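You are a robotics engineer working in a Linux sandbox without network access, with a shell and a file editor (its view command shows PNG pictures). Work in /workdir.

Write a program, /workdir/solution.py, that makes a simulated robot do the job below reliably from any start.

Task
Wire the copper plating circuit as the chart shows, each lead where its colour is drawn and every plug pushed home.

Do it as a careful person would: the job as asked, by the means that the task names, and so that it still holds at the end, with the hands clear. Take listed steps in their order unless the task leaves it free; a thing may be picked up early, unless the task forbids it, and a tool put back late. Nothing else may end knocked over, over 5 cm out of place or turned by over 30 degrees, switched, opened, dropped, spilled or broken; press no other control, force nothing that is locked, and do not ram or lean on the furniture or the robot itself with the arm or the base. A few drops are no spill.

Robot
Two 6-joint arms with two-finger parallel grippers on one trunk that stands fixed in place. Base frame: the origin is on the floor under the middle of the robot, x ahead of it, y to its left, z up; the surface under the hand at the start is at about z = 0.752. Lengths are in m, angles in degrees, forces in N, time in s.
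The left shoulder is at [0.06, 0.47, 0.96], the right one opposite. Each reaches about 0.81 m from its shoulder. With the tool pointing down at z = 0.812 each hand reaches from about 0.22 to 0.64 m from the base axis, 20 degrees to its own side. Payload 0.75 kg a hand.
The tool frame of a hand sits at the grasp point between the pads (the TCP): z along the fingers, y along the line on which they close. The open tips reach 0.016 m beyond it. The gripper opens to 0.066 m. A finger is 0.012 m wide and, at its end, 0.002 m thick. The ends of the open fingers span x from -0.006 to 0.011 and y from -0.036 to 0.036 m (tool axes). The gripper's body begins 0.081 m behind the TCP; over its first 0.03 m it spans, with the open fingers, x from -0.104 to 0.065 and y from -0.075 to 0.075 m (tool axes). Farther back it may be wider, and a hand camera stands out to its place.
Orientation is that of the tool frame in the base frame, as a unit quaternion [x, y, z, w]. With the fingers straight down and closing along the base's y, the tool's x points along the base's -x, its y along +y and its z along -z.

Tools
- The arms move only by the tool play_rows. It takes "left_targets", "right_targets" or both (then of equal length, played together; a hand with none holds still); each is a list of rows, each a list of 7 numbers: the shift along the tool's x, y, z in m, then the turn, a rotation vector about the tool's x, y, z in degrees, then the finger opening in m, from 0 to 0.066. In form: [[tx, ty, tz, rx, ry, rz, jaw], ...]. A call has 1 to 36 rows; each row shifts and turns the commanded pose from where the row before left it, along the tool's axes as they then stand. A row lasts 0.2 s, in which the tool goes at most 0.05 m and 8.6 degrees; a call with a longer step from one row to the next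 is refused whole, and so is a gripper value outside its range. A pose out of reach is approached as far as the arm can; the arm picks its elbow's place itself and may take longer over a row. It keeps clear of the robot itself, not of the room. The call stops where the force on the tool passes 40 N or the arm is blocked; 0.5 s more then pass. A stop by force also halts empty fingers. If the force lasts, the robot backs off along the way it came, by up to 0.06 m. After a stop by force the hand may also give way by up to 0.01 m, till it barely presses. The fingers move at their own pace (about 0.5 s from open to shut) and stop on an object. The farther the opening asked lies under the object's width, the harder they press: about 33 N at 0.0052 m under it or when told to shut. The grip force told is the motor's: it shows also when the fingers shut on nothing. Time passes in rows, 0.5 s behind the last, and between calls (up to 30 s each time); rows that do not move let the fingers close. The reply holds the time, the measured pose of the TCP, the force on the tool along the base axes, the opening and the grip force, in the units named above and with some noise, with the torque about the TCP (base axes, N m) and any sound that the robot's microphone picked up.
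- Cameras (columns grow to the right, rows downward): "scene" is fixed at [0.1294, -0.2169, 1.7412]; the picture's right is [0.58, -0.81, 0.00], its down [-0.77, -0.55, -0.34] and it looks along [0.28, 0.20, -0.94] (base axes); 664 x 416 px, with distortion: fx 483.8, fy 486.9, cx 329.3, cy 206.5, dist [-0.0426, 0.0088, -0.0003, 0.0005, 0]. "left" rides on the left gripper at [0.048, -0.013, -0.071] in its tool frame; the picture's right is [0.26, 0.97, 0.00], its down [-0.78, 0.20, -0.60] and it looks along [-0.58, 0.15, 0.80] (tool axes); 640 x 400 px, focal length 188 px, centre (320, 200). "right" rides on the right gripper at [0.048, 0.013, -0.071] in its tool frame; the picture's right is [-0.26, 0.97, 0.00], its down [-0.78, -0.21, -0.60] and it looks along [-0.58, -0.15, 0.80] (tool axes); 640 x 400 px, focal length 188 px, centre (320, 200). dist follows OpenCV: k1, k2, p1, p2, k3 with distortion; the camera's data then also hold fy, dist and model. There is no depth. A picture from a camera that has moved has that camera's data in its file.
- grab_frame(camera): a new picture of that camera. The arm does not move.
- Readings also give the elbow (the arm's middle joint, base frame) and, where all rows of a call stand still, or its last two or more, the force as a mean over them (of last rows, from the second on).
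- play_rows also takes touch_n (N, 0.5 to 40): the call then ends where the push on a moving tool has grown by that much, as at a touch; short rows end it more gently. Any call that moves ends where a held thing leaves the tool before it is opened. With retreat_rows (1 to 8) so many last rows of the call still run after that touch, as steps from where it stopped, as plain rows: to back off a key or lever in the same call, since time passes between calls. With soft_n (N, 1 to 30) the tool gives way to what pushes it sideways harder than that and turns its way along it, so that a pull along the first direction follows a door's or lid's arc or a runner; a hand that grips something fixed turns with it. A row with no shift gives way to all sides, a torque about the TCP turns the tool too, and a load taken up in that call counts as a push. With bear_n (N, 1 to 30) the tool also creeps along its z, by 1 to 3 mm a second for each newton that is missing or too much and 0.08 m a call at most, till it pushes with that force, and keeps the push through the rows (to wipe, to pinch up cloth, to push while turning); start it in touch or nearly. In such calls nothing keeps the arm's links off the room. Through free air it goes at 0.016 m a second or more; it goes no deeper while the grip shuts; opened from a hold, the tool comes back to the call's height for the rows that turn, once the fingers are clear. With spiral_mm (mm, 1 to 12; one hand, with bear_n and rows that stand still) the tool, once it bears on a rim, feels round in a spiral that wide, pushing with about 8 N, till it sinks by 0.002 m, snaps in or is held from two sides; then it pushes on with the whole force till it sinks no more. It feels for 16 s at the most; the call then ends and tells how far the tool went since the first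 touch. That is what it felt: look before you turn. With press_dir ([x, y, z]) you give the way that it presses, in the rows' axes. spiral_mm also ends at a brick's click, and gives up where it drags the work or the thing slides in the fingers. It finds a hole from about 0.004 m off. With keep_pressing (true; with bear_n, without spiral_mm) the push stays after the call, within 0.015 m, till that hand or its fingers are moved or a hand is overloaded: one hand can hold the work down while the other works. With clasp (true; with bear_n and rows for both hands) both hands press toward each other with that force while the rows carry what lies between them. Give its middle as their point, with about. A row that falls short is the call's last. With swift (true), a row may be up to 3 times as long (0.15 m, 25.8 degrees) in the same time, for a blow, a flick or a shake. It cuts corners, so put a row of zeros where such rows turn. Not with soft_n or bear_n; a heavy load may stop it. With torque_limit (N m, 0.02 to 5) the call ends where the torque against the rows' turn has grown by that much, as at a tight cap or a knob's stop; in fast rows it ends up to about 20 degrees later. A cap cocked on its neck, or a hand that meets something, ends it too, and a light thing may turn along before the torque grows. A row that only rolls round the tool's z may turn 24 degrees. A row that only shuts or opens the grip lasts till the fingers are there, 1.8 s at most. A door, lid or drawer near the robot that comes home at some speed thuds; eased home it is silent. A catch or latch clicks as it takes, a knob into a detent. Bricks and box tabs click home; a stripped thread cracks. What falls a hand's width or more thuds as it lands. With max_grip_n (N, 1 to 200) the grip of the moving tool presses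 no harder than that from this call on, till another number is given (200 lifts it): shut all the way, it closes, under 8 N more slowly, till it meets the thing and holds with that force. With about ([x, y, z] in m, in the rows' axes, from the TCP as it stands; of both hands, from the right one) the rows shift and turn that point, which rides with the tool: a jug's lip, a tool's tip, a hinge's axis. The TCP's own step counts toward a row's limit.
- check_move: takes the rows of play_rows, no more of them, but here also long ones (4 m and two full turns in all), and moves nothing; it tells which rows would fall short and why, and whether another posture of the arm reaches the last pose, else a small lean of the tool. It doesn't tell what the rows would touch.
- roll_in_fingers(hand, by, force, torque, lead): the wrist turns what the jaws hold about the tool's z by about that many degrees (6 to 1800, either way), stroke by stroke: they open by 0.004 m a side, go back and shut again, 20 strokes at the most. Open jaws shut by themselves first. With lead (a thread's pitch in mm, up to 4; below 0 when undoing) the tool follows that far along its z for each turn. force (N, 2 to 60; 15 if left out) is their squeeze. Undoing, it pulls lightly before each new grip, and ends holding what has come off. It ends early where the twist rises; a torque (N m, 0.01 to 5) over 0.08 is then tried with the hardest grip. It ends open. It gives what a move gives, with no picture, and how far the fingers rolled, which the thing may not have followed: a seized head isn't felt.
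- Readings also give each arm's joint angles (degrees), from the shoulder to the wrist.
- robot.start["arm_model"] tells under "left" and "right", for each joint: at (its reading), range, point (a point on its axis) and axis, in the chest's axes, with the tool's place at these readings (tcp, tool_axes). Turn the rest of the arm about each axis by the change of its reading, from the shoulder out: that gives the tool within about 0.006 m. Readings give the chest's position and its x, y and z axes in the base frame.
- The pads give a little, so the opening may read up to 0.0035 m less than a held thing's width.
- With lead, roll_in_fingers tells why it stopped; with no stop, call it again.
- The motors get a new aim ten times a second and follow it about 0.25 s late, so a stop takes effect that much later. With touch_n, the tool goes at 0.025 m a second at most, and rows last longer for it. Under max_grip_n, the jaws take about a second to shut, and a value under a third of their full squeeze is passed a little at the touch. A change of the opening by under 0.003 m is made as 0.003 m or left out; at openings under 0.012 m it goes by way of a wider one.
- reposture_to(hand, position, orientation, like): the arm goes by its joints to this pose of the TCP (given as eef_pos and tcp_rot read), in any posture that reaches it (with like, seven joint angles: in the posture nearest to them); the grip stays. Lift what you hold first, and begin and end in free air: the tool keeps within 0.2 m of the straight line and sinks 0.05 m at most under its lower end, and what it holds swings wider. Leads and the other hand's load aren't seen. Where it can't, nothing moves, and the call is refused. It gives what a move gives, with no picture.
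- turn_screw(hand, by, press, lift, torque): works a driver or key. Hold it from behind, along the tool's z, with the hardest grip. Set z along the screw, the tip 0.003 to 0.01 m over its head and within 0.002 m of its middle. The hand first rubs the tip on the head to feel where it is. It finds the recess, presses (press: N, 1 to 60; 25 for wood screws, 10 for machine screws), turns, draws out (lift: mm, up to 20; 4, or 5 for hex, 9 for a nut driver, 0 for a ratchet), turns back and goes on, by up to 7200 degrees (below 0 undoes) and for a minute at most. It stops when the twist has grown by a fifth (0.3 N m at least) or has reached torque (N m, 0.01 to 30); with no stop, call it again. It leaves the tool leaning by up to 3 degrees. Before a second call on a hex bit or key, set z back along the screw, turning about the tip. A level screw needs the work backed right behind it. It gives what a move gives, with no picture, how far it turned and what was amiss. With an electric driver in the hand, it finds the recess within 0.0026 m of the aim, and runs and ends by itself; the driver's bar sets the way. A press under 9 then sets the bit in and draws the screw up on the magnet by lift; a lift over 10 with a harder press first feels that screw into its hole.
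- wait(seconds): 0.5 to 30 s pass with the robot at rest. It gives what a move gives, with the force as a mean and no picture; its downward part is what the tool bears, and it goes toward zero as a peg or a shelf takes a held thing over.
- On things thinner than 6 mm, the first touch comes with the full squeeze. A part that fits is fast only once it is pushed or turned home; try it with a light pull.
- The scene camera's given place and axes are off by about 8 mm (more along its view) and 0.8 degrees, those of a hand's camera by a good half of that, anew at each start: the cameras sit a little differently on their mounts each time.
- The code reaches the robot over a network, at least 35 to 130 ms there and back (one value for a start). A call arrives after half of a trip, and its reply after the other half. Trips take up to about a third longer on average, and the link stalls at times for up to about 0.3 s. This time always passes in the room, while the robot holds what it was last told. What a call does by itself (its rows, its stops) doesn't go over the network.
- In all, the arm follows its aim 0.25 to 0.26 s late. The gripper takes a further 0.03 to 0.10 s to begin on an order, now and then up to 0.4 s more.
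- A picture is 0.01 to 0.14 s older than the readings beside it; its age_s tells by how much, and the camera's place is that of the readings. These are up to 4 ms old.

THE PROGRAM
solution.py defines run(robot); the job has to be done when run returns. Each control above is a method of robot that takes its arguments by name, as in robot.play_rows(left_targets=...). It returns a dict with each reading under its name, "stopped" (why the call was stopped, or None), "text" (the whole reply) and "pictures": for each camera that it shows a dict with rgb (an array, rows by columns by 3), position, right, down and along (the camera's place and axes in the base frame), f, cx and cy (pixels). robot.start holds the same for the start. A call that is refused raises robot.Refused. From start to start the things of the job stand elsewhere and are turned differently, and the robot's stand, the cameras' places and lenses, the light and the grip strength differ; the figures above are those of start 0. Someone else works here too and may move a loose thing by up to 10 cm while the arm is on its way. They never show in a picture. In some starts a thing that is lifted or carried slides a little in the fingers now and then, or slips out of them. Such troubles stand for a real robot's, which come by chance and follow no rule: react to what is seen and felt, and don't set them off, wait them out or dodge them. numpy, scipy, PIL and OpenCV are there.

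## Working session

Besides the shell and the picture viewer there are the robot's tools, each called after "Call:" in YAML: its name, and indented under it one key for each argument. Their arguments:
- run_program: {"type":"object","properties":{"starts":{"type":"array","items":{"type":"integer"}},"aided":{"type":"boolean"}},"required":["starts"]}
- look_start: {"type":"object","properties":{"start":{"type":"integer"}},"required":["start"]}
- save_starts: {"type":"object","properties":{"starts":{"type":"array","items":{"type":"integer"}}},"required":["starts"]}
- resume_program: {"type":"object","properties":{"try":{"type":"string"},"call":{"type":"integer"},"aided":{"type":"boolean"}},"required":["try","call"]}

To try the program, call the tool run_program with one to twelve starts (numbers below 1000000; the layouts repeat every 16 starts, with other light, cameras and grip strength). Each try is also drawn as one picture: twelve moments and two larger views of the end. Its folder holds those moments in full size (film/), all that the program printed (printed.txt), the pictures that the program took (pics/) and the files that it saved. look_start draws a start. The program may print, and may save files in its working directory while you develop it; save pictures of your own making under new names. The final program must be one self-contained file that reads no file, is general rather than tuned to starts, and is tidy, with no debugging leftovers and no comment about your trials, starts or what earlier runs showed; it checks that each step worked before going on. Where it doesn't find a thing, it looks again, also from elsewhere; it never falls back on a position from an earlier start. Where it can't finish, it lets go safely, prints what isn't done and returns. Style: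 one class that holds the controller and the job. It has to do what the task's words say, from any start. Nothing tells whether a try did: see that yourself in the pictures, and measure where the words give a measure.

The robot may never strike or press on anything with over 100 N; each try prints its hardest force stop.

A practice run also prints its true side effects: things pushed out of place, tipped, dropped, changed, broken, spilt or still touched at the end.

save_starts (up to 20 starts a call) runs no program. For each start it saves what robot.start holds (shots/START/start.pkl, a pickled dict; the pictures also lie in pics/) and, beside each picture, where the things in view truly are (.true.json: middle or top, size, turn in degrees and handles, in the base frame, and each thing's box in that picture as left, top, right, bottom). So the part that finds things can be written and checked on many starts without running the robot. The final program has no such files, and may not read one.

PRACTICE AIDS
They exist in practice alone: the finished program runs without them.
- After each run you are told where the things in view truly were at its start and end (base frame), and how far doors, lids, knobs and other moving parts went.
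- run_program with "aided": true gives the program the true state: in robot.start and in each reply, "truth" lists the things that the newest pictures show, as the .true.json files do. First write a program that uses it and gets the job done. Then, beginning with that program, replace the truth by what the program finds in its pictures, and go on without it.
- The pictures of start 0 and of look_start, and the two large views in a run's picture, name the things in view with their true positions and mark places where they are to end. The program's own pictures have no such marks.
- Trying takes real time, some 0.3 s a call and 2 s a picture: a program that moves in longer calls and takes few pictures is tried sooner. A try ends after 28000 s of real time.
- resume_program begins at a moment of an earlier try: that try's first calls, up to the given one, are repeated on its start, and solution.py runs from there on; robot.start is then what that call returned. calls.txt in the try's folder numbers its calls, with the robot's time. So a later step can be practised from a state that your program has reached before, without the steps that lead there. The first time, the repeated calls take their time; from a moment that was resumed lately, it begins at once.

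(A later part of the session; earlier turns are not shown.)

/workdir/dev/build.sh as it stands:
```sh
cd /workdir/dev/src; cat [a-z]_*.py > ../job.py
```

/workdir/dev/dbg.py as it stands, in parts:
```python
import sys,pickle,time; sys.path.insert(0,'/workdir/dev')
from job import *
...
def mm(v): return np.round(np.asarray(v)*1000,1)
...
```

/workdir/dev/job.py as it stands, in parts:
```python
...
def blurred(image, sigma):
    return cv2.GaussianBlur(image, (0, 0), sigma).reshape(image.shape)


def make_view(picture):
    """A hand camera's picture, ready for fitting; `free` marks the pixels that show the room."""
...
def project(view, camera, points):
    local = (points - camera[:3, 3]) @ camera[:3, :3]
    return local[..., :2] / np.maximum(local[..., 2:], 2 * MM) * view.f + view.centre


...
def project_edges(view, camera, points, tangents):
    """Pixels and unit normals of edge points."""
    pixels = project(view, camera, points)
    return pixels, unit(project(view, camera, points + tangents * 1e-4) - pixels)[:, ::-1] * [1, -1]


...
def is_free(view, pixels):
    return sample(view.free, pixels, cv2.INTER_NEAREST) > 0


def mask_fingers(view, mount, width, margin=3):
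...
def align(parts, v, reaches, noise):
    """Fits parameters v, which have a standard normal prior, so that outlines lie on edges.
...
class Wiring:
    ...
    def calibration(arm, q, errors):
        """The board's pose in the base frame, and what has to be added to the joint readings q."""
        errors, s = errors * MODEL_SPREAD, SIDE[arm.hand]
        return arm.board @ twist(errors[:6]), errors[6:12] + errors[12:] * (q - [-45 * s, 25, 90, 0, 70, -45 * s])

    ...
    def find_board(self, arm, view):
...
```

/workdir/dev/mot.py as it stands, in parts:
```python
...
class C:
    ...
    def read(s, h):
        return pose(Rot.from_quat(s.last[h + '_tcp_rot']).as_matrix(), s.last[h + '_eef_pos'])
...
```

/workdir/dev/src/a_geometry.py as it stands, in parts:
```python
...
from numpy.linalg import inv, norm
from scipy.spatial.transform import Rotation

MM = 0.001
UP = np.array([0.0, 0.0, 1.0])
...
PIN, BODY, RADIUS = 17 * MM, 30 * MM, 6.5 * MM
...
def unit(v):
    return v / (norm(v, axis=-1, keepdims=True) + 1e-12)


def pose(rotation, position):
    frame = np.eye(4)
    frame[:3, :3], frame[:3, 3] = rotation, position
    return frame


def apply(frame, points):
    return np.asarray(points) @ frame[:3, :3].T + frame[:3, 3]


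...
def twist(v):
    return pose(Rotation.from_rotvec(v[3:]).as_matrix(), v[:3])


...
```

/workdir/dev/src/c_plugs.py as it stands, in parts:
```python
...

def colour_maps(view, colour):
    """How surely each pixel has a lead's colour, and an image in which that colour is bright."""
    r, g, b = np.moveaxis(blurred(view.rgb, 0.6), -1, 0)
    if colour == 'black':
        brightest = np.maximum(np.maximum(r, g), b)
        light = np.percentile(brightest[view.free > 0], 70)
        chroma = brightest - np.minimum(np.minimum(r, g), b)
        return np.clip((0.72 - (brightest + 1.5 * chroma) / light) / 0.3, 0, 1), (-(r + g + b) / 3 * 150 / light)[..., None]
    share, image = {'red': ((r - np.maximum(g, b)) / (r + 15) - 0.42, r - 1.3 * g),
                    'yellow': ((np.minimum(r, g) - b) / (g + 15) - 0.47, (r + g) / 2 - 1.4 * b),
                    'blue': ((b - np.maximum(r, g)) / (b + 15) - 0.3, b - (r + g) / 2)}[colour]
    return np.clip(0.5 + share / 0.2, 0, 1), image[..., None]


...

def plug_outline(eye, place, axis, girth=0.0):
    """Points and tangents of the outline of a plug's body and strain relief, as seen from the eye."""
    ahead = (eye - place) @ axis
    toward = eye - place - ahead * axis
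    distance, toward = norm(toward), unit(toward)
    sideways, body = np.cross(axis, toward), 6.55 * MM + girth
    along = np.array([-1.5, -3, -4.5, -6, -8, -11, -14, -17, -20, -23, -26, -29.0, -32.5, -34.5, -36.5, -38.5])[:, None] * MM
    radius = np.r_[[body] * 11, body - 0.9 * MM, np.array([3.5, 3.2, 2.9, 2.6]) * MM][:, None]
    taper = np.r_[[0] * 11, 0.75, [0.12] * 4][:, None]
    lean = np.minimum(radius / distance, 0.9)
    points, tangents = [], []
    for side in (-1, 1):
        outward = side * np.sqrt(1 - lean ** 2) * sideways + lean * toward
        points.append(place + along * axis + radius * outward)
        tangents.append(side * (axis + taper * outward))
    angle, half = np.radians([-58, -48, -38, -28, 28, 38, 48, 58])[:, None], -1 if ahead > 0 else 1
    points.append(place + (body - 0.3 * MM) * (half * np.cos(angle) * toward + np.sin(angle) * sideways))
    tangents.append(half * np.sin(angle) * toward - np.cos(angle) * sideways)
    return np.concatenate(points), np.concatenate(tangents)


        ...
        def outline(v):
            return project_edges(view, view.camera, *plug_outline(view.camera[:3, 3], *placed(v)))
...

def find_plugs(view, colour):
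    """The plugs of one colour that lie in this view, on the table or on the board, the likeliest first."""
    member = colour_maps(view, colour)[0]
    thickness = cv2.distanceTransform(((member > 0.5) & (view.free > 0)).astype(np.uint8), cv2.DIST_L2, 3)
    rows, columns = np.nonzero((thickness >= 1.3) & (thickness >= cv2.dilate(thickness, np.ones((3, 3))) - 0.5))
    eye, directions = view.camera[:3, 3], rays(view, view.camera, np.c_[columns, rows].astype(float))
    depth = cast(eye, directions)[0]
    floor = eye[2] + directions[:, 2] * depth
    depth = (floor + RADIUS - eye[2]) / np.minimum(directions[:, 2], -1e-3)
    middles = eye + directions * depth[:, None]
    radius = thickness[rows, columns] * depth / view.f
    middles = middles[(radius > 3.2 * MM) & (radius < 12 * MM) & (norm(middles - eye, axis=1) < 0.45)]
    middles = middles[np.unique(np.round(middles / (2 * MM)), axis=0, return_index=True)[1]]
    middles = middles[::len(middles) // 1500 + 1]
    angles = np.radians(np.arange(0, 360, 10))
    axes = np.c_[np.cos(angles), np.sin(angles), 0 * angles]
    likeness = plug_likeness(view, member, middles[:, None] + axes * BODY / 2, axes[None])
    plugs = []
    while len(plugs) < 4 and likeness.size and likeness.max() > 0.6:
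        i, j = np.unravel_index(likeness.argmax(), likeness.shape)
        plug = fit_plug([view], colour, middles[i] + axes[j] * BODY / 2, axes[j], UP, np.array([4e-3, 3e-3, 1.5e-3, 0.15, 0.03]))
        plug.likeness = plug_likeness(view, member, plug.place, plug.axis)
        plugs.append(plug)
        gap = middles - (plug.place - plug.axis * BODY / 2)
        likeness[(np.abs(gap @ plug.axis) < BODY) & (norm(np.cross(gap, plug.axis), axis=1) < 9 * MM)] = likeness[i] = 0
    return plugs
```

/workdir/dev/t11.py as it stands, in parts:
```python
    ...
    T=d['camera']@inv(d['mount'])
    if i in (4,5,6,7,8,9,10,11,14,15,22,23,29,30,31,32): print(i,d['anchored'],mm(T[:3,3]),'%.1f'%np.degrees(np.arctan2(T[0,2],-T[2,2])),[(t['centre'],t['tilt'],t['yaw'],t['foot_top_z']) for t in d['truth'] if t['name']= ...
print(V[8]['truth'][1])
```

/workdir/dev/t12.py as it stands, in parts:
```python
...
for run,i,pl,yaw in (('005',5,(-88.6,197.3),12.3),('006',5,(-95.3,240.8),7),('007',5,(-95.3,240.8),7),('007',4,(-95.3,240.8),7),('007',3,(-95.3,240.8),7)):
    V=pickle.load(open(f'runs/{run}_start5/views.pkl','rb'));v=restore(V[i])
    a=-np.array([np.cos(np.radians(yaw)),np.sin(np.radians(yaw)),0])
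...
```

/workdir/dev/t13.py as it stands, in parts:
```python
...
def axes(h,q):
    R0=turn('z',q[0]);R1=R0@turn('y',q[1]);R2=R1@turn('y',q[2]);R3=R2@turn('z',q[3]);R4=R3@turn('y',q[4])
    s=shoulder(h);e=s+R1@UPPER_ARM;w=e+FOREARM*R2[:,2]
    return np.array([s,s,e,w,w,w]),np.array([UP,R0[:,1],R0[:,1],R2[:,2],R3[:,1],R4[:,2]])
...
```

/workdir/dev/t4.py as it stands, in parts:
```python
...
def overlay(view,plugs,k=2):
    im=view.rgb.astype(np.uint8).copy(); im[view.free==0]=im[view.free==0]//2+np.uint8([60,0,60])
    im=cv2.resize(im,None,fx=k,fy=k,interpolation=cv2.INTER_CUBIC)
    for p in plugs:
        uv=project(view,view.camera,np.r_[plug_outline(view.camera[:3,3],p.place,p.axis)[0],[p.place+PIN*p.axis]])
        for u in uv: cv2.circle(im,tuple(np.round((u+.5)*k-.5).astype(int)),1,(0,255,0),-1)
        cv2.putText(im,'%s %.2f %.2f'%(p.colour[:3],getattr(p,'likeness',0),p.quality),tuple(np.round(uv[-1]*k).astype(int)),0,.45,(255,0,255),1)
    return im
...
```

View /workdir/view/a.png

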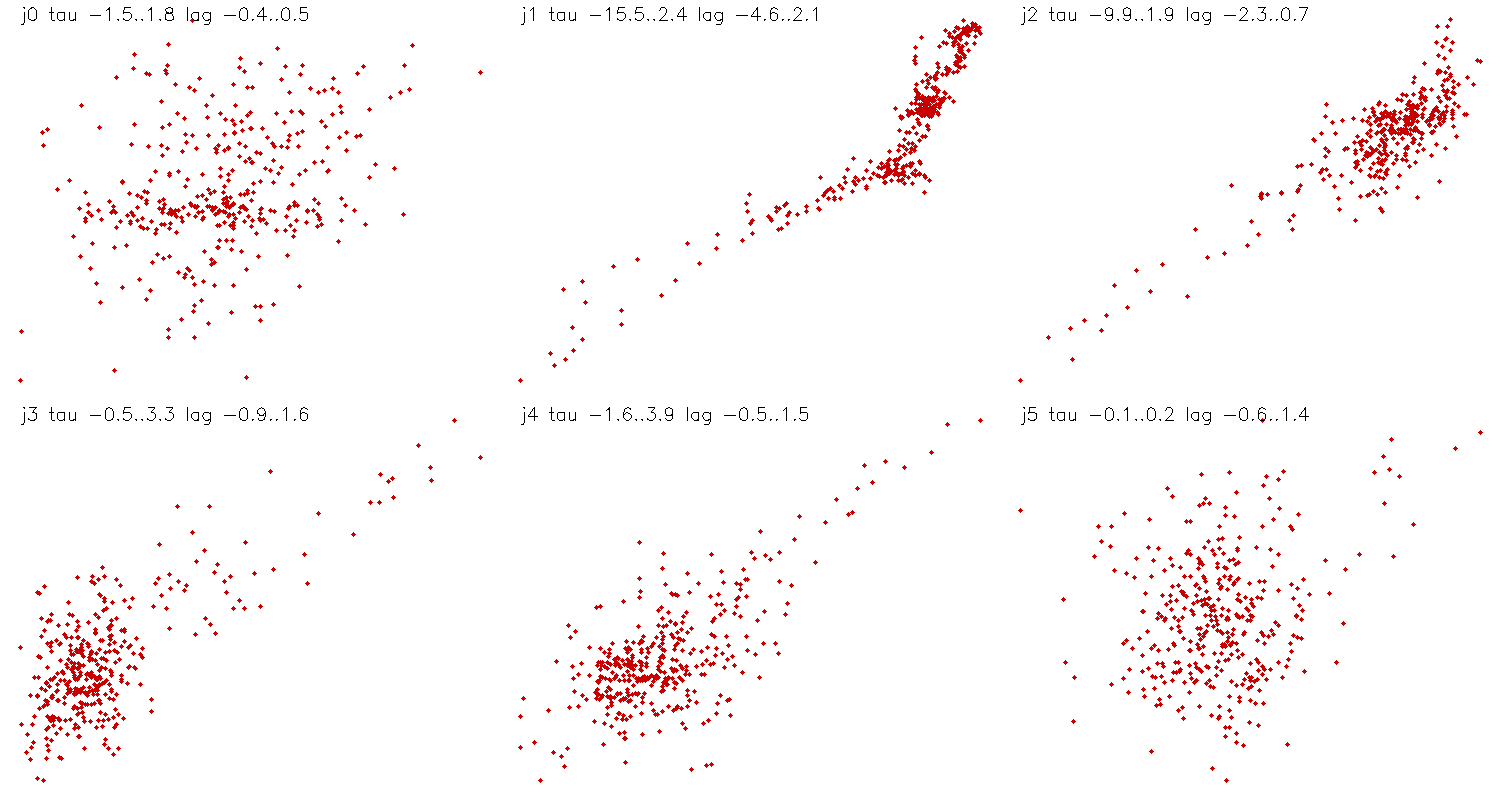

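```bash
cd /workdir; cp dev/src/c_plugs.py dev/c_old.py; python3 - <<'E'
p='dev/src/c_plugs.py';s=open(p).read()
a=s.index("def plug_outline");b=s.index("def find_plugs")
s=s[:a]+'''def turned_part(sides, *rings):
    angles = np.arange(sides) * 2 * np.pi / sides
    return np.array([(along, radius * np.cos(a), radius * np.sin(a)) for along, radius in rings for a in angles]) * MM


# Corners of a plug's hexagonal body, of its strain relief and of its pin, in the plug's frame.
PLUG_PARTS = dict(body=turned_part(6, (0, 6.9), (-28, 6.9), (-30, 5.0)), tail=turned_part(16, (-29, 3.9), (-40, 2.3)),
                  pin=turned_part(16, (-1, 2.0), (14.5, 2.0), (17, 1.0)))


def plug_outline(view, frame, names):
    """Points and tangents, in the plug's frame, on the outline that the named parts of a plug have in a view."""
    camera = inv(frame) @ view.camera
    corners = {name: project(view, camera, part).astype(np.float32) for name, part in PLUG_PARTS.items()}
    hulls = {name: cv2.convexHull(corners[name], returnPoints=False)[:, 0] for name in corners}
    points, tangents = [], []
    for name in names:
        hull, part = hulls[name], PLUG_PARTS[name]
        for a, b in zip(hull, np.roll(hull, -1)):
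            count = round(norm(corners[name][a] - corners[name][b]) / (2.5 if norm(part[a] - part[b]) > 7 * MM else 1.2))
            for share in (np.arange(count) + 0.5) / max(count, 1):
                point = part[a] + (part[b] - part[a]) * share
                pixel = tuple(project(view, camera, point))
                if point[0] > -39.5 * MM and all(cv2.pointPolygonTest(corners[other][hulls[other]], pixel, True) < -0.7
                                                 for other in hulls if other != name):
                    points.append(point)
                    tangents.append(unit(part[a] - part[b]))
    return np.reshape(points, (-1, 3)), np.reshape(tangents, (-1, 3))


def pin_image(view):
    """An image in which narrow, upright things such as a held plug's pin are bright."""
    rgb = blurred(view.rgb[40:220, 240:400], 0.5)
    contrast = norm(rgb - median_filter(rgb, size=(1, 21, 1)), axis=2)
    image = np.zeros(view.free.shape + (1,), np.float32)
    image[40:220, 240:400, 0] = cv2.GaussianBlur(120 * contrast / (contrast + 25), (0, 0), 0.9, sigmaY=0.3)
    return image


def fit_plug(views, colour, frame, spread, reaches=((5, 3), (2, 2)), start=np.zeros(6), pin=None):
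    """Refines a plug's pose in one or more views; the spread is that of a twist about the middle of its body."""
    middle = pose(np.eye(3), [-BODY / 2, 0, 0])

    def placed(v):
        return frame @ middle @ twist(spread * v) @ inv(middle)

    def part(view, image, names, v):
        points, tangents = plug_outline(view, placed(v), names)
        return (view, image, lambda u: project_edges(view, inv(placed(u)) @ view.camera, points, tangents),
                np.full((len(points), 1), 90.0))

    images, v = [colour_maps(view, colour)[1] for view in views], start
    for reach in reaches:
        parts = [part(view, image, ('body', 'tail'), v) for view, image in zip(views, images)]
        parts += [part(views[0], pin, ('pin',), v)] * len(views) if pin is not None else []
        v, fit, covariance = align(parts, v, reach, 0.6)
    shown = np.concatenate([is_free(view, outline(v)[0]) for view, _, outline, _ in parts])
    frame = placed(v)
    return SimpleNamespace(colour=colour, frame=frame, place=frame[:3, 3], axis=frame[:3, 0], shown=shown.mean(), v=v,
                           quality=fit.sum() / max(shown.sum(), 8), doubt=np.sqrt(np.diag(covariance)) * spread)


def plug_frame(place, axis, normal=UP):
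    across = unit(np.cross(normal, axis))
    return pose(np.array([axis, across, np.cross(axis, across)]).T, place)


'''+s[b:]
s=s.replace("fit_plug([view], colour, middles[i] + axes[j] * BODY / 2, axes[j], UP, np.array([4e-3, 3e-3, 1.5e-3, 0.15, 0.03]))","fit_plug([view], colour, plug_frame(middles[i] + axes[j] * BODY / 2, axes[j]), LYING_SPREAD)")
s=s.replace("def colour_maps",'''LYING_SPREAD = np.array([4 * MM, 3 * MM, 1.5 * MM, 0.2, 0.02, 0.15])


def colour_maps''')
open(p,'w').write(s)
p='dev/src/a_geometry.py';s=open(p).read()
s=s.replace("from scipy.spatial","from scipy.ndimage import median_filter\nfrom scipy.spatial")
open(p,'w').write(s)
p='dev/t4.py';s=open(p).read()
s=s.replace("np.r_[plug_outline(view.camera[:3,3],p.place,p.axis)[0],[p.place+PIN*p.axis]]","apply(p.frame,plug_outline(view,p.frame,PLUG_PARTS)[0])")
open(p,'w').write(s)
E
sh dev/build.sh; cat > dev/t8.py <<'E'
import sys,pickle; sys.path.insert(0,'/workdir/dev')
from dbg import *
from t4 import overlay
ims=[];pins=[]
for run,idx in (('006',[[6],[7],[8],[7,8],[9]]),('007',[[6],[7],[8],[7,8],[9]]),('008',[[6],[7],[8],[7,8],[9],[11],[16,17,18]])):
  V=pickle.load(open(f'runs/{run}_start5/views.pkl','rb'))
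  for ii in idx:
    vs=[]
    for i in ii:
        d=V[i];v=make_view(d['pic']);v.camera=d['mount'];mask_fingers(v,d['mount'],d['width'],0);vs.append(v)
    T=d['camera']@inv(d['mount']);pitch=np.degrees(np.arctan2(T[0,2],-T[2,2]));t=[t for t in d['truth'] if t['name']=='red banana plug'][0]
    centre=apply(inv(T),np.array(t['centre'])-[.4183,0,.74 if run=='008' else .744])
    a=unit(np.array([.853,0,.522]));t0=time.time()
    pin=np.median([pin_image(v) for v in vs],0).astype(np.float32)
    F=plug_frame(np.array([17,0,19])*MM,a,np.cross(a,[0,1,0]))
    ps=[fit_plug(vs,'red',F@twist(np.array([0,0,0,r,0,0])),np.array([3e-3,1e-3,3e-3,.15,.12,.03]),pin=pin) for r in np.radians([0,15,30,45])]
    p=max(ps,key=lambda p:p.quality)
    print(run,ii,'true angle %.0f centre'%(pitch+t['tilt']),mm(centre),'| fit',mm(p.place-11.5*MM*p.axis),np.round(np.degrees([np.arctan2(p.axis[0],p.axis[2]),p.axis[1]]),1),'tip',mm(p.place+PIN*p.axis),'%.2f'%p.quality,np.round([np.degrees(np.arctan2(q.axis[0],q.axis[2])) for q in ps]),np.round([100*q.quality for q in ps]),mm(p.doubt[[2,4]]),'%.1fs'%(time.time()-t0))
    ims.append(overlay(v,[p],4)[105*4:255*4,300*4:355*4]);pins.append(cv2.resize(np.repeat(pin[105:165,300:355]*2,3,2).clip(0,255).astype(np.uint8),None,fx=4,fy=4))
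ims=[np.vstack(x) for x in zip(pins,ims)][:16]
cv2.imwrite('view/a.png',np.vstack([np.hstack(ims[:8]),np.hstack(ims[8:])])[:,:,::-1])
E
python3 dev/t8.py
```

```text
006 [6] true angle 59 centre [ 5.7 -0.4 15.5] | fit [ 6.7 -0.3 14.5] [59.6 -1.2] tip [31.3 -0.9 28.9] 0.67 [60. 59. 60. 60.] [64. 62. 66. 67.] [ 0.3 12. ] 0.1s
006 [7] true angle 60 centre [ 6.5  0.1 17.5] | fit [ 6.6 -0.3 14.3] [59.5 -0.6] tip [31.1 -0.6 28.7] 0.60 [60. 59. 60. 60.] [56. 53. 60. 59.] [ 0.5 14.5] 0.1s
006 [8] true angle 60 centre [ 6.5  0.2 17.3] | fit [ 6.6 -0.3 14.2] [59.9 -0.7] tip [31.3 -0.6 28.5] 0.57 [60. 60. 60. 60.] [57. 55. 57. 57.] [ 0.5 14.2] 0.1s
006 [7, 8] true angle 60 centre [ 6.5  0.2 17.3] | fit [ 6.5 -0.3 14.5] [60.  -0.7] tip [31.2 -0.6 28.7] 0.59 [60. 60. 60. 60.] [55. 55. 59. 58.] [ 0.3 10.3] 0.2s
006 [9] true angle 63 centre [ 6.5  0.3 16.8] | fit [ 6.   0.2 15.1] [61.6  0.9] tip [31.   0.7 28.6] 0.57 [62. 61. 61. 61.] [57. 53. 54. 56.] [ 0.6 24.6] 0.1s
007 [6] true angle 58 centre [ 5.6  0.4 15.8] | fit [ 6.7 -0.1 14.6] [59.7  0.8] tip [31.3  0.3 29. ] 0.68 [59. 59. 60. 60.] [66. 65. 67. 68.] [ 0.3 12.7] 0.1s
007 [7] true angle 61 centre [ 6.5  0.7 17.9] | fit [ 6.5 -0.2 14.2] [59.5  0.7] tip [31.1  0.1 28.7] 0.56 [60. 59. 59. 60.] [54. 49. 53. 56.] [ 0.4 12.6] 0.1s
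007 [8] true angle 61 centre [ 6.   0.4 17. ] | fit [ 6.5 -0.1 14.6] [59.2  0.8] tip [30.9  0.3 29.2] 0.57 [60. 60. 59. 59.] [56. 53. 55. 57.] [ 0.4 13.4] 0.1s
007 [7, 8] true angle 61 centre [ 6.   0.4 17. ] | fit [ 6.4 -0.1 14.7] [59.4  0.6] tip [30.9  0.2 29.2] 0.58 [60. 60. 59. 59.] [55. 52. 55. 58.] [0.3 9.4] 0.2s
007 [9] true angle 59 centre [ 6.3  0.6 17.8] | fit [ 6.1  0.1 15.6] [58.6  0.3] tip [30.4  0.3 30.4] 0.57 [59. 58. 58. 58.] [57. 55. 55. 56.] [ 0.7 23.4] 0.1s
008 [6] true angle 62 centre [ 6.2 -0.6 11.6] | fit [ 7.5  0.1 11. ] [63.6  0. ] tip [33.   0.1 23.7] 0.60 [64. 64. 63. 60.] [60. 59. 57. 57.] [ 0.5 18.5] 0.1s
008 [7] true angle 67 centre [ 7.7  0.8 13.8] | fit [ 7.4  0.1 10.8] [66.8  0.5] tip [33.6  0.4 22.1] 0.46 [67. 67. 63. 61.] [46. 45. 42. 44.] [ 0.5 18.7] 0.1s
008 [8] true angle 67 centre [ 7.8  0.8 13.4] | fit [ 7.6  0.2 10.7] [67.   0.1] tip [33.8  0.2 21.9] 0.46 [67. 67. 62. 61.] [46. 46. 40. 43.] [ 0.5 18.8] 0.1s
008 [7, 8] true angle 67 centre [ 7.8  0.8 13.4] | fit [ 7.5 -0.1 10.9] [66.9  0.4] tip [33.7  0.1 22.1] 0.47 [67. 67. 67. 62.] [47. 46. 47. 44.] [ 0.3 11.2] 0.2s
008 [9] true angle 67 centre [ 8.   1.  12.7] | fit [ 7.1  0.1 11.2] [65.7  0.5] tip [33.1  0.4 23. ] 0.51 [66. 65. 63. 62.] [51. 49. 46. 51.] [ 0.6 21.7] 0.1s
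008 [11] true angle 71 centre [ 7.9  0.7 12.6] | fit [ 7.6  0.1 11. ] [67.5  1.1] tip [33.9  0.7 21.9] 0.49 [67. 68. 64. 63.] [49. 49. 44. 46.] [ 0.5 19.6] 0.1s
008 [16, 17, 18] true angle 70 centre [ 7.8  0.4 13. ] | fit [ 7.6  0.  10.7] [67.7  0.8] tip [34.   0.4 21.5] 0.52 [68. 67. 68. 64.] [52. 50. 48. 50.] [ 0.3 11. ] 0.3s
```

View /workdir/view/a.png

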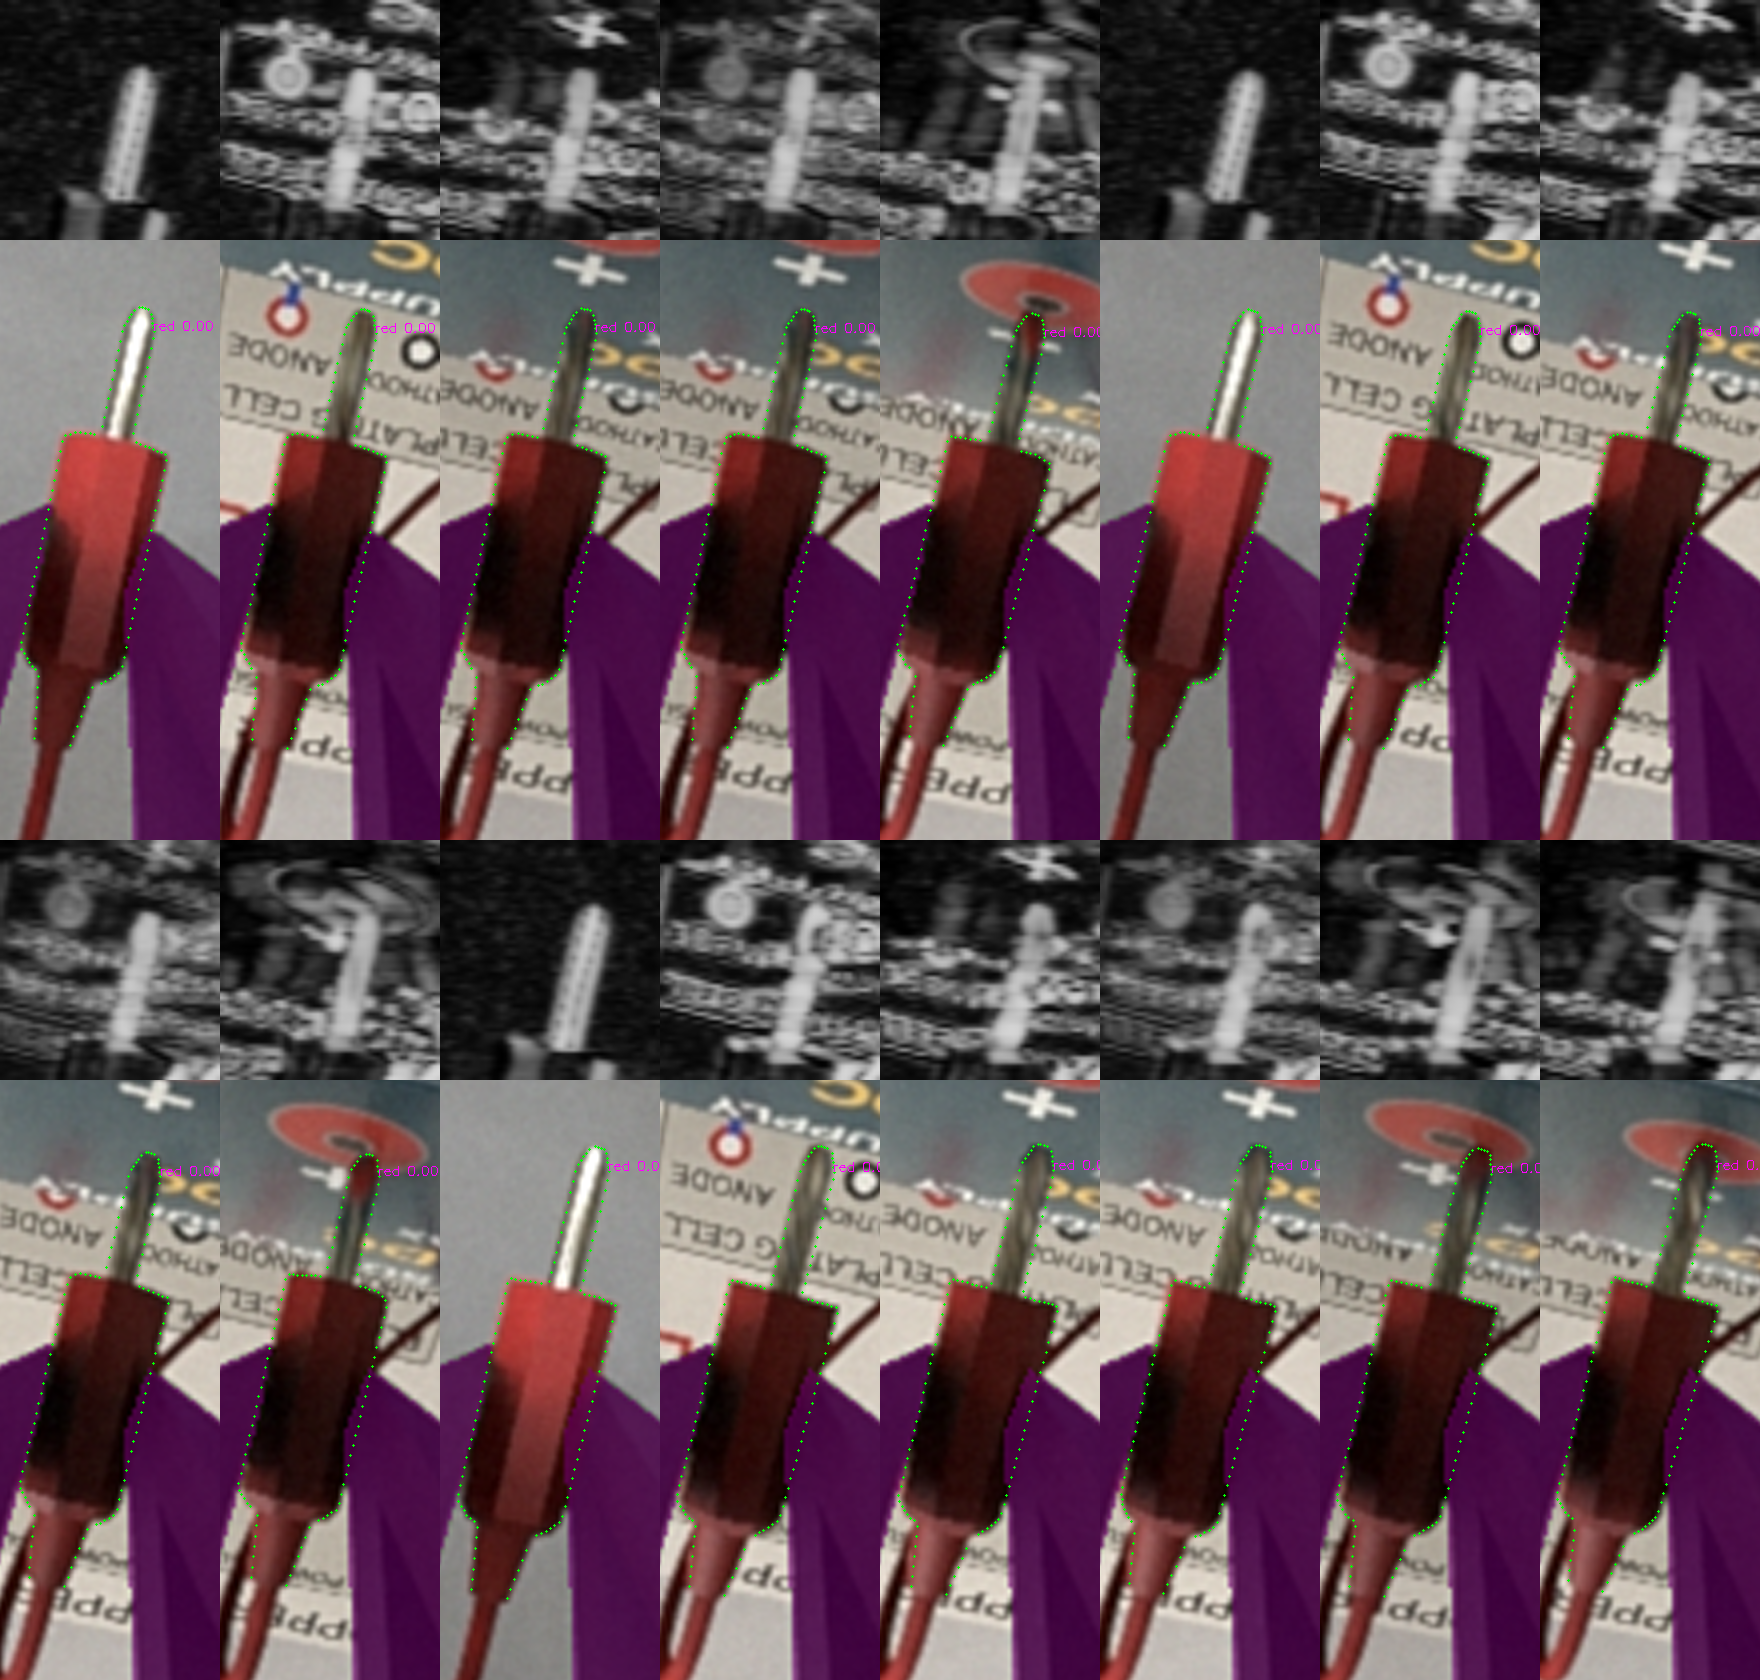

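```bash
cd /workdir; sed -i 's/for along, radius in rings for a in angles\]) \* MM/for along, radius in rings for a in angles]) * 1.015 * MM/' dev/src/c_plugs.py; sh dev/build.sh; cat > dev/t14.py <<'E'
import sys,pickle,time,json,glob; sys.path.insert(0,'dev')
from dbg import *
out={}
for s in range(16):
    d=pickle.load(open(f'shots/{s}/start.pkl','rb'))
    things={}
    for f in glob.glob(f'shots/{s}/pics/*.true.json'):
        for t in json.load(open(f))['things']: things[(t['name'],tuple(t['centre']))]=t
    things=list(things.values())
    class R: start=d;Refused=Exception
    c=Wiring(R());offs=[]
    for a in c.arms.values():
        v=c.find_board(a,make_view(d['pictures'][a.hand]))
        for col in ('red','blue','yellow'):
            for p in find_plugs(v,col):
                if p.likeness>.8:
                    m=p.place-.0115*p.axis;B=c.calibration(a,np.zeros(6),a.errors)[0][:3,3]
                    t=min((t for t in things if t['name']==col+' banana plug'),key=lambda t:norm(np.array(t['centre'])[:2]-m[:2]-B[:2]))
                    offs.append(np.array(t['centre'])-m)
    B=np.median(offs,0);B[2]=.74
    print(s,mm(B[:2]),' '.join('%s(%d,%d,%d)'%(t['name'][:3],*mm(t['centre']-B)[:2],t['yaw']+90) for t in sorted(things,key=lambda t:t['name']) if 'plug' in t['name']))
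    print('      ',' '.join('%s(%d,%d)'%(t['name'],*mm(t['centre']-B)[:2]) for t in things if 'plug' not in t['name'] and 'lead' not in t['name'] and abs(t['centre'][1]-B[1])<.56))
    out[s]=dict(B=B,things=things)
print({t['name']:t.get('size') for o in out.values() for t in o['things']})
pickle.dump(out,open('dev/layouts.pkl','wb'))
E
python3 dev/t14.py | cut -c1-900
```

```text
0 [418.7 -50.2] bla(8,-319,-16) bla(-3,-361,-16) blu(-120,272,-36) blu(-146,237,-36) red(-33,271,-18) red(-47,229,-18) yel(-153,-206,-6) yel(-157,-249,-6)
       wiring chart(277,-59)
1 [ 468.4 -100.7] bla(-152,-291,-9) bla(-159,-335,-9) blu(-53,341,-12) blu(-93,293,-13) red(-80,247,7) red(-62,206,10) yel(-108,-199,-21) yel(-123,-240,-21)
       centrifuge rotor(-83,-474)
2 [468.4  -0.5] bla(-71,-273,3) bla(-69,-317,3) blu(-103,330,-25) blu(-122,290,-25) red(-16,263,26) red(2,223,25) yel(-2,-210,22) yel(13,-251,22)
       centrifuge rotor(-83,-474)
3 [418.7 -49.6] bla(14,-285,10) bla(22,-328,10) blu(-82,322,-11) blu(-85,277,-5) red(-83,239,4) red(-78,195,5) yel(-145,-195,10) yel(-137,-238,10)
       
4 [418.2 -50.4] bla(-28,-324,-20) bla(-43,-366,-20) blu(-84,329,12) blu(-76,286,12) red(-157,237,-2) red(-158,193,-2) yel(-46,-222,14) yel(-35,-265,14)
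       wiring chart(348,-37) centrifuge rotor(-83,-474)
5 [418.5  -0. ] bla(-59,-302,-28) bla(-80,-341,-28) blu(-108,347,-7) blu(-92,300,10) red(-83,242,7) red(-77,200,12) yel(-126,-195,-13) yel(-136,-237,-13)
       centrifuge rotor(-83,-475)
6 [ 468.6 -100.5] bla(22,-279,-20) bla(7,-320,-20) blu(-124,322,-24) blu(-141,281,-24) red(-69,250,-5) red(-73,207,-5) yel(-125,-208,2) yel(-123,-251,2)
       
7 [419.1 -99.1] bla(-62,-323,28) bla(-42,-362,28) blu(-131,244,-30) blu(-152,206,-30) red(-33,254,-7) red(-38,210,-7) yel(-94,-209,2) yel(-102,-254,4)
       
8 [468.1   0.2] bla(-23,-329,-6) bla(-28,-373,-6) blu(-21,330,-12) blu(-30,287,-12) red(-127,242,-20) red(-142,201,-20) yel(-142,-195,-18) yel(-156,-237,-18)
       centrifuge rotor(-83,-475)
9 [468.2  53.2] bla(-105,-274,24) bla(-87,-314,24) blu(-46,348,-10) blu(-54,305,-10) red(-76,240,-1) red(-76,196,-1) yel(-41,-209,15) yel(-30,-252,15)
       centrifuge rotor(-83,-478)
10 [ 417.4 -100.2] bla(-141,-283,17) bla(-128,-325,17) blu(-107,311,10) blu(-99,268,10) red(-5,255,10) red(2,211,10) yel(10,-220,-31) yel(-11,-258,-31)
       
11 [418.8 -50. ] bla(-149,-222,-1) bla(-149,-266,-1) blu(-38,345,0) blu(12,300,-18) red(-117,245,12) red(-109,202,15) yel(-2,-209,7) yel(4,-253,6)
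       centrifuge rotor(-83,-475)
12 [ 418.5 -151.6] bla(-37,-323,-28) bla(-57,-362,-28) blu(-143,321,5) blu(-136,277,6) red(-38,253,21) red(-24,211,22) yel(-79,-210,11) yel(-71,-253,11)
       
13 [ 418.1 -150.5] bla(-107,-224,-5) bla(-111,-268,-5) blu(-119,349,1) blu(-118,305,1) red(-31,259,-21) red(-47,218,-21) yel(1,-219,-12) yel(-7,-262,-12)
       wiring chart(299,-95) centrifuge lid(136,-474) centrifuge rotor(-83,-474)
14 [ 418.8 -149.6] bla(-117,-218,4) bla(-108,-262,3) blu(-47,322,1) blu(-47,284,2) red(-134,238,18) red(-120,196,18) yel(-37,-198,5) yel(-34,-242,8)
       
15 [418.7 -49.6] bla(-122,-229,-26) bla(-143,-267,-26) blu(-145,245,1) blu(-145,201,1) red(-61,252,3) red(-59,208,3) yel(-5,-223,-31) yel(-27,-263,-32)
       
{'red test lead': None, 'red banana plug': [0.013, 0.013, 0.057], 'yellow test lead': None, 'yellow banana plug': [0.013, 0.013, 0.057], 'blue test lead': None, 'blue banana plug': [0.013, 0.013, 0.057], 'black test lead': None, 'black banana plug': [0.013, 0.013, 0.057], 'wiring chart': [0.42, 0.193, 0.265], 'centrifuge rotor': [0.142, 0.164, 0.042], 'centrifuge lid': [0.19, 0.19, 0.074]}
```

```bash
cd /workdir; ls; ls dev dev/src runs; cat dev/build.sh; cat dev/src/a_geometry.py
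```

```text
dev
pics
runs
shots
solution.py
start0
view
dev:
__pycache__
ba.py
build.sh
c_old.py
dbg.py
fba.py
fing.py
head5.py
job.py
kin.py
layouts.pkl
mont.py
mot.py
rough.py
src
t1.pkl
t1.py
t10.py
t11.py
t12.py
t13.py
t14.py
t2.pkl
t2.py
t3.py
t4.py
t5.py
t6.py
t7.py
t8.py
t9.py
vis.py
zoom.py

dev/src:
a_geometry.py
b_vision.py
c_plugs.py
d_job.py

runs:
002_start0
003_start0
004_start5
005_start5
006_start5
007_start5
008_start5
cd /workdir/dev/src; cat [a-z]_*.py > ../job.py
"""Wires the copper plating circuit with the robot's two arms.

The job is planned in the board's frame: its origin lies on the table under the middle of the board, x points away from
the robot, y to the left and z up. Lengths are in metres, joint angles in degrees.
"""
from types import SimpleNamespace

import cv2
import numpy as np
from numpy.linalg import inv, norm
from scipy.ndimage import median_filter
from scipy.spatial.transform import Rotation

MM = 0.001
UP = np.array([0.0, 0.0, 1.0])

# The board and what is mounted on it: x from, x to, y from, y to, z from, z to.
BLOCKS = {name: np.reshape(span, (3, 2)).T * MM for name, span in dict(
    board=(-149.8, 149.8, -165.3, 165.3, 4.0, 13.6),
    supply=(24.9, 134.9, 15.9, 144.7, 13.6, 84.0),
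    ammeter=(25.3, 134.6, -140.0, -25.4, 13.6, 58.0),
    lid=(-114.9, -39.2, 22.0, 138.3, 55.5, 76.9),
    tank=(-111.9, -42.2, 25.0, 135.3, 13.6, 55.5),
    load=(-114.4, -39.7, -140.6, -25.2, 13.6, 49.0),
    dial=(79.4, 118.4, -127.8, -38.2, 58.0, 58.2)).items()}
# Their colours, top and sides.
PAINT = dict(table=((150, 153, 160),) * 2, board=((170, 128, 88), (110, 78, 50)), supply=((55, 88, 108), (36, 60, 74)),
             ammeter=((52, 52, 58), (28, 27, 29)), lid=((230, 233, 235), (160, 160, 160)), tank=((85, 100, 88),) * 2,
             load=((45, 112, 78), (26, 70, 46)), dial=((232, 235, 235),) * 2)
COLOURS = dict(red=(205, 55, 55), yellow=(225, 200, 60), blue=(60, 100, 210), black=(42, 42, 46))
SOCKETS = {name: np.array(place) * MM for name, place in {
    'supply -': (47.4, 110.2, 84.0), 'supply +': (47.4, 51.7, 84.0),
    'ammeter +': (47.4, -53.8, 58.0), 'ammeter -': (47.4, -111.9, 58.0),
    'cathode': (-92.8, 110.2, 76.9), 'anode': (-92.8, 51.7, 76.9),
    'load out': (-92.8, -53.8, 49.0), 'load in': (-92.8, -111.9, 49.0)}.items()}
SOCKET_COLOURS = dict(zip(SOCKETS, ('black', 'red', 'red', 'black', 'black', 'red', 'blue', 'yellow')))
SOCKET_RADIUS = 9.6 * MM
CHART = dict(red=('ammeter +', 'supply +'), yellow=('ammeter -', 'load in'),
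             black=('supply -', 'cathode'), blue=('load out', 'anode'))

# A plug's place is the middle of its body's front face; its axis points from there along the pin.
PIN, BODY, RADIUS = 17 * MM, 30 * MM, 6.5 * MM

SIDE = dict(left=1, right=-1)
UPPER_ARM, FOREARM, HAND = np.array([0.0596, 0.0, 0.3]), 0.3, 0.1998
JOINT_LOW = np.array([-170, -95, 18, -165, 12, -168])
JOINT_HIGH = np.array([170, 65, 160, 165, 121, 168])
WIDE = 0.066
# Corners of a finger in the tool frame, with y counted from its pad.
FINGER = {name: np.array(place) * MM for name, place in dict(
    A=(8.5, 0.7, 16.3), B=(-1.2, 0.2, 14.7), C=(-25.6, 6.8, -53.5), M=(18.8, 25.2, -36.6), F=(19.3, 5.6, -40),
    N=(24.3, 27.6, -43.7), O=(22.2, 26.8, -57.7), Q=(25.4, 6.3, -46.8), G=(21.8, 7.7, -58), H=(18.6, 7.7, -59.5),
    I=(18.5, 26.8, -59.3), J=(18, 7.9, -71.5), K=(18.2, 27, -71.3), P=(-18.7, 7.8, -60), R=(-18.7, 7.8, -90)).items()}


# ---------------------------------------------------------------- poses and kinematics

def unit(v):
    return v / (norm(v, axis=-1, keepdims=True) + 1e-12)


def pose(rotation, position):
    frame = np.eye(4)
    frame[:3, :3], frame[:3, 3] = rotation, position
    return frame


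def apply(frame, points):
    return np.asarray(points) @ frame[:3, :3].T + frame[:3, 3]


def shifted(frame, by):
    return pose(frame[:3, :3], frame[:3, 3] + by)


def twist(v):
    return pose(Rotation.from_rotvec(v[3:]).as_matrix(), v[:3])


def untwist(frame):
    return np.r_[frame[:3, 3], Rotation.from_matrix(frame[:3, :3]).as_rotvec()]


def turn(axis, degrees):
    c, s = np.cos(np.radians(degrees)), np.sin(np.radians(degrees))
    return np.array({'x': [[1, 0, 0], [0, c, -s], [0, s, c]], 'y': [[c, 0, s], [0, 1, 0], [-s, 0, c]],
                     'z': [[c, -s, 0], [s, c, 0], [0, 0, 1]]}[axis])


def pointing(yaw, pitch):
    """The tool pointing down, then tilted away from the robot by pitch and turned about the vertical by yaw."""
    return turn('z', yaw) @ turn('y', 180 - pitch)


def shoulder(hand):
    return np.array([0.06, 0.47 * SIDE[hand], 0.96])


def forward(hand, q):
    """The tool's pose in the base frame at the joint angles q."""
    upper = turn('z', q[0]) @ turn('y', q[1])
    fore = upper @ turn('y', q[2])
    tool = fore @ turn('z', q[3]) @ turn('y', q[4]) @ turn('z', q[5])
    return pose(tool, shoulder(hand) + upper @ UPPER_ARM + FOREARM * fore[:, 2] + HAND * tool[:, 2])


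def inverse(hand, tool):
    """The elbow-up joint angles for a tool pose in the base frame; out of reach the arm is stretched toward it."""
    wrist = tool[:3, 3] - HAND * tool[:3, 2] - shoulder(hand)
    upper, bend = norm(UPPER_ARM), np.arctan2(UPPER_ARM[0], UPPER_ARM[2])
    elbow = np.arccos(np.clip((wrist @ wrist - upper ** 2 - FOREARM ** 2) / (2 * upper * FOREARM), -1, 1))
    lift = np.arctan2(norm(wrist[:2]), wrist[2]) - np.arctan2(FOREARM * np.sin(elbow), upper + FOREARM * np.cos(elbow))
    q = np.degrees([np.arctan2(wrist[1], wrist[0]), lift - bend, elbow + bend])
    m = (turn('z', q[0]) @ turn('y', q[1] + q[2])).T @ tool[:3, :3]
    return np.r_[q, np.degrees([np.arctan2(m[1, 2], m[0, 2]), np.arccos(np.clip(m[2, 2], -1, 1)),
                                np.arctan2(m[2, 1], -m[2, 0])])]


def joint_margin(q):
    return min((q - JOINT_LOW).min(), (JOINT_HIGH - q).min())


def nominal_mount(hand):
    s = SIDE[hand]
    axes = np.array([[0.2563 * s, 0.9666, 0], [-0.7760, 0.2058 * s, -0.5962], [-0.5763, 0.1528 * s, 0.8028]]).T
    return pose(Rotation.from_matrix(axes).as_matrix(), [0.048, -0.0126 * s, -0.0712])


def finger_points(names, width, side):
    return (np.array([FINGER[name] for name in names]) + [0, width / 2, 0]) * [1, side, 1]
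```

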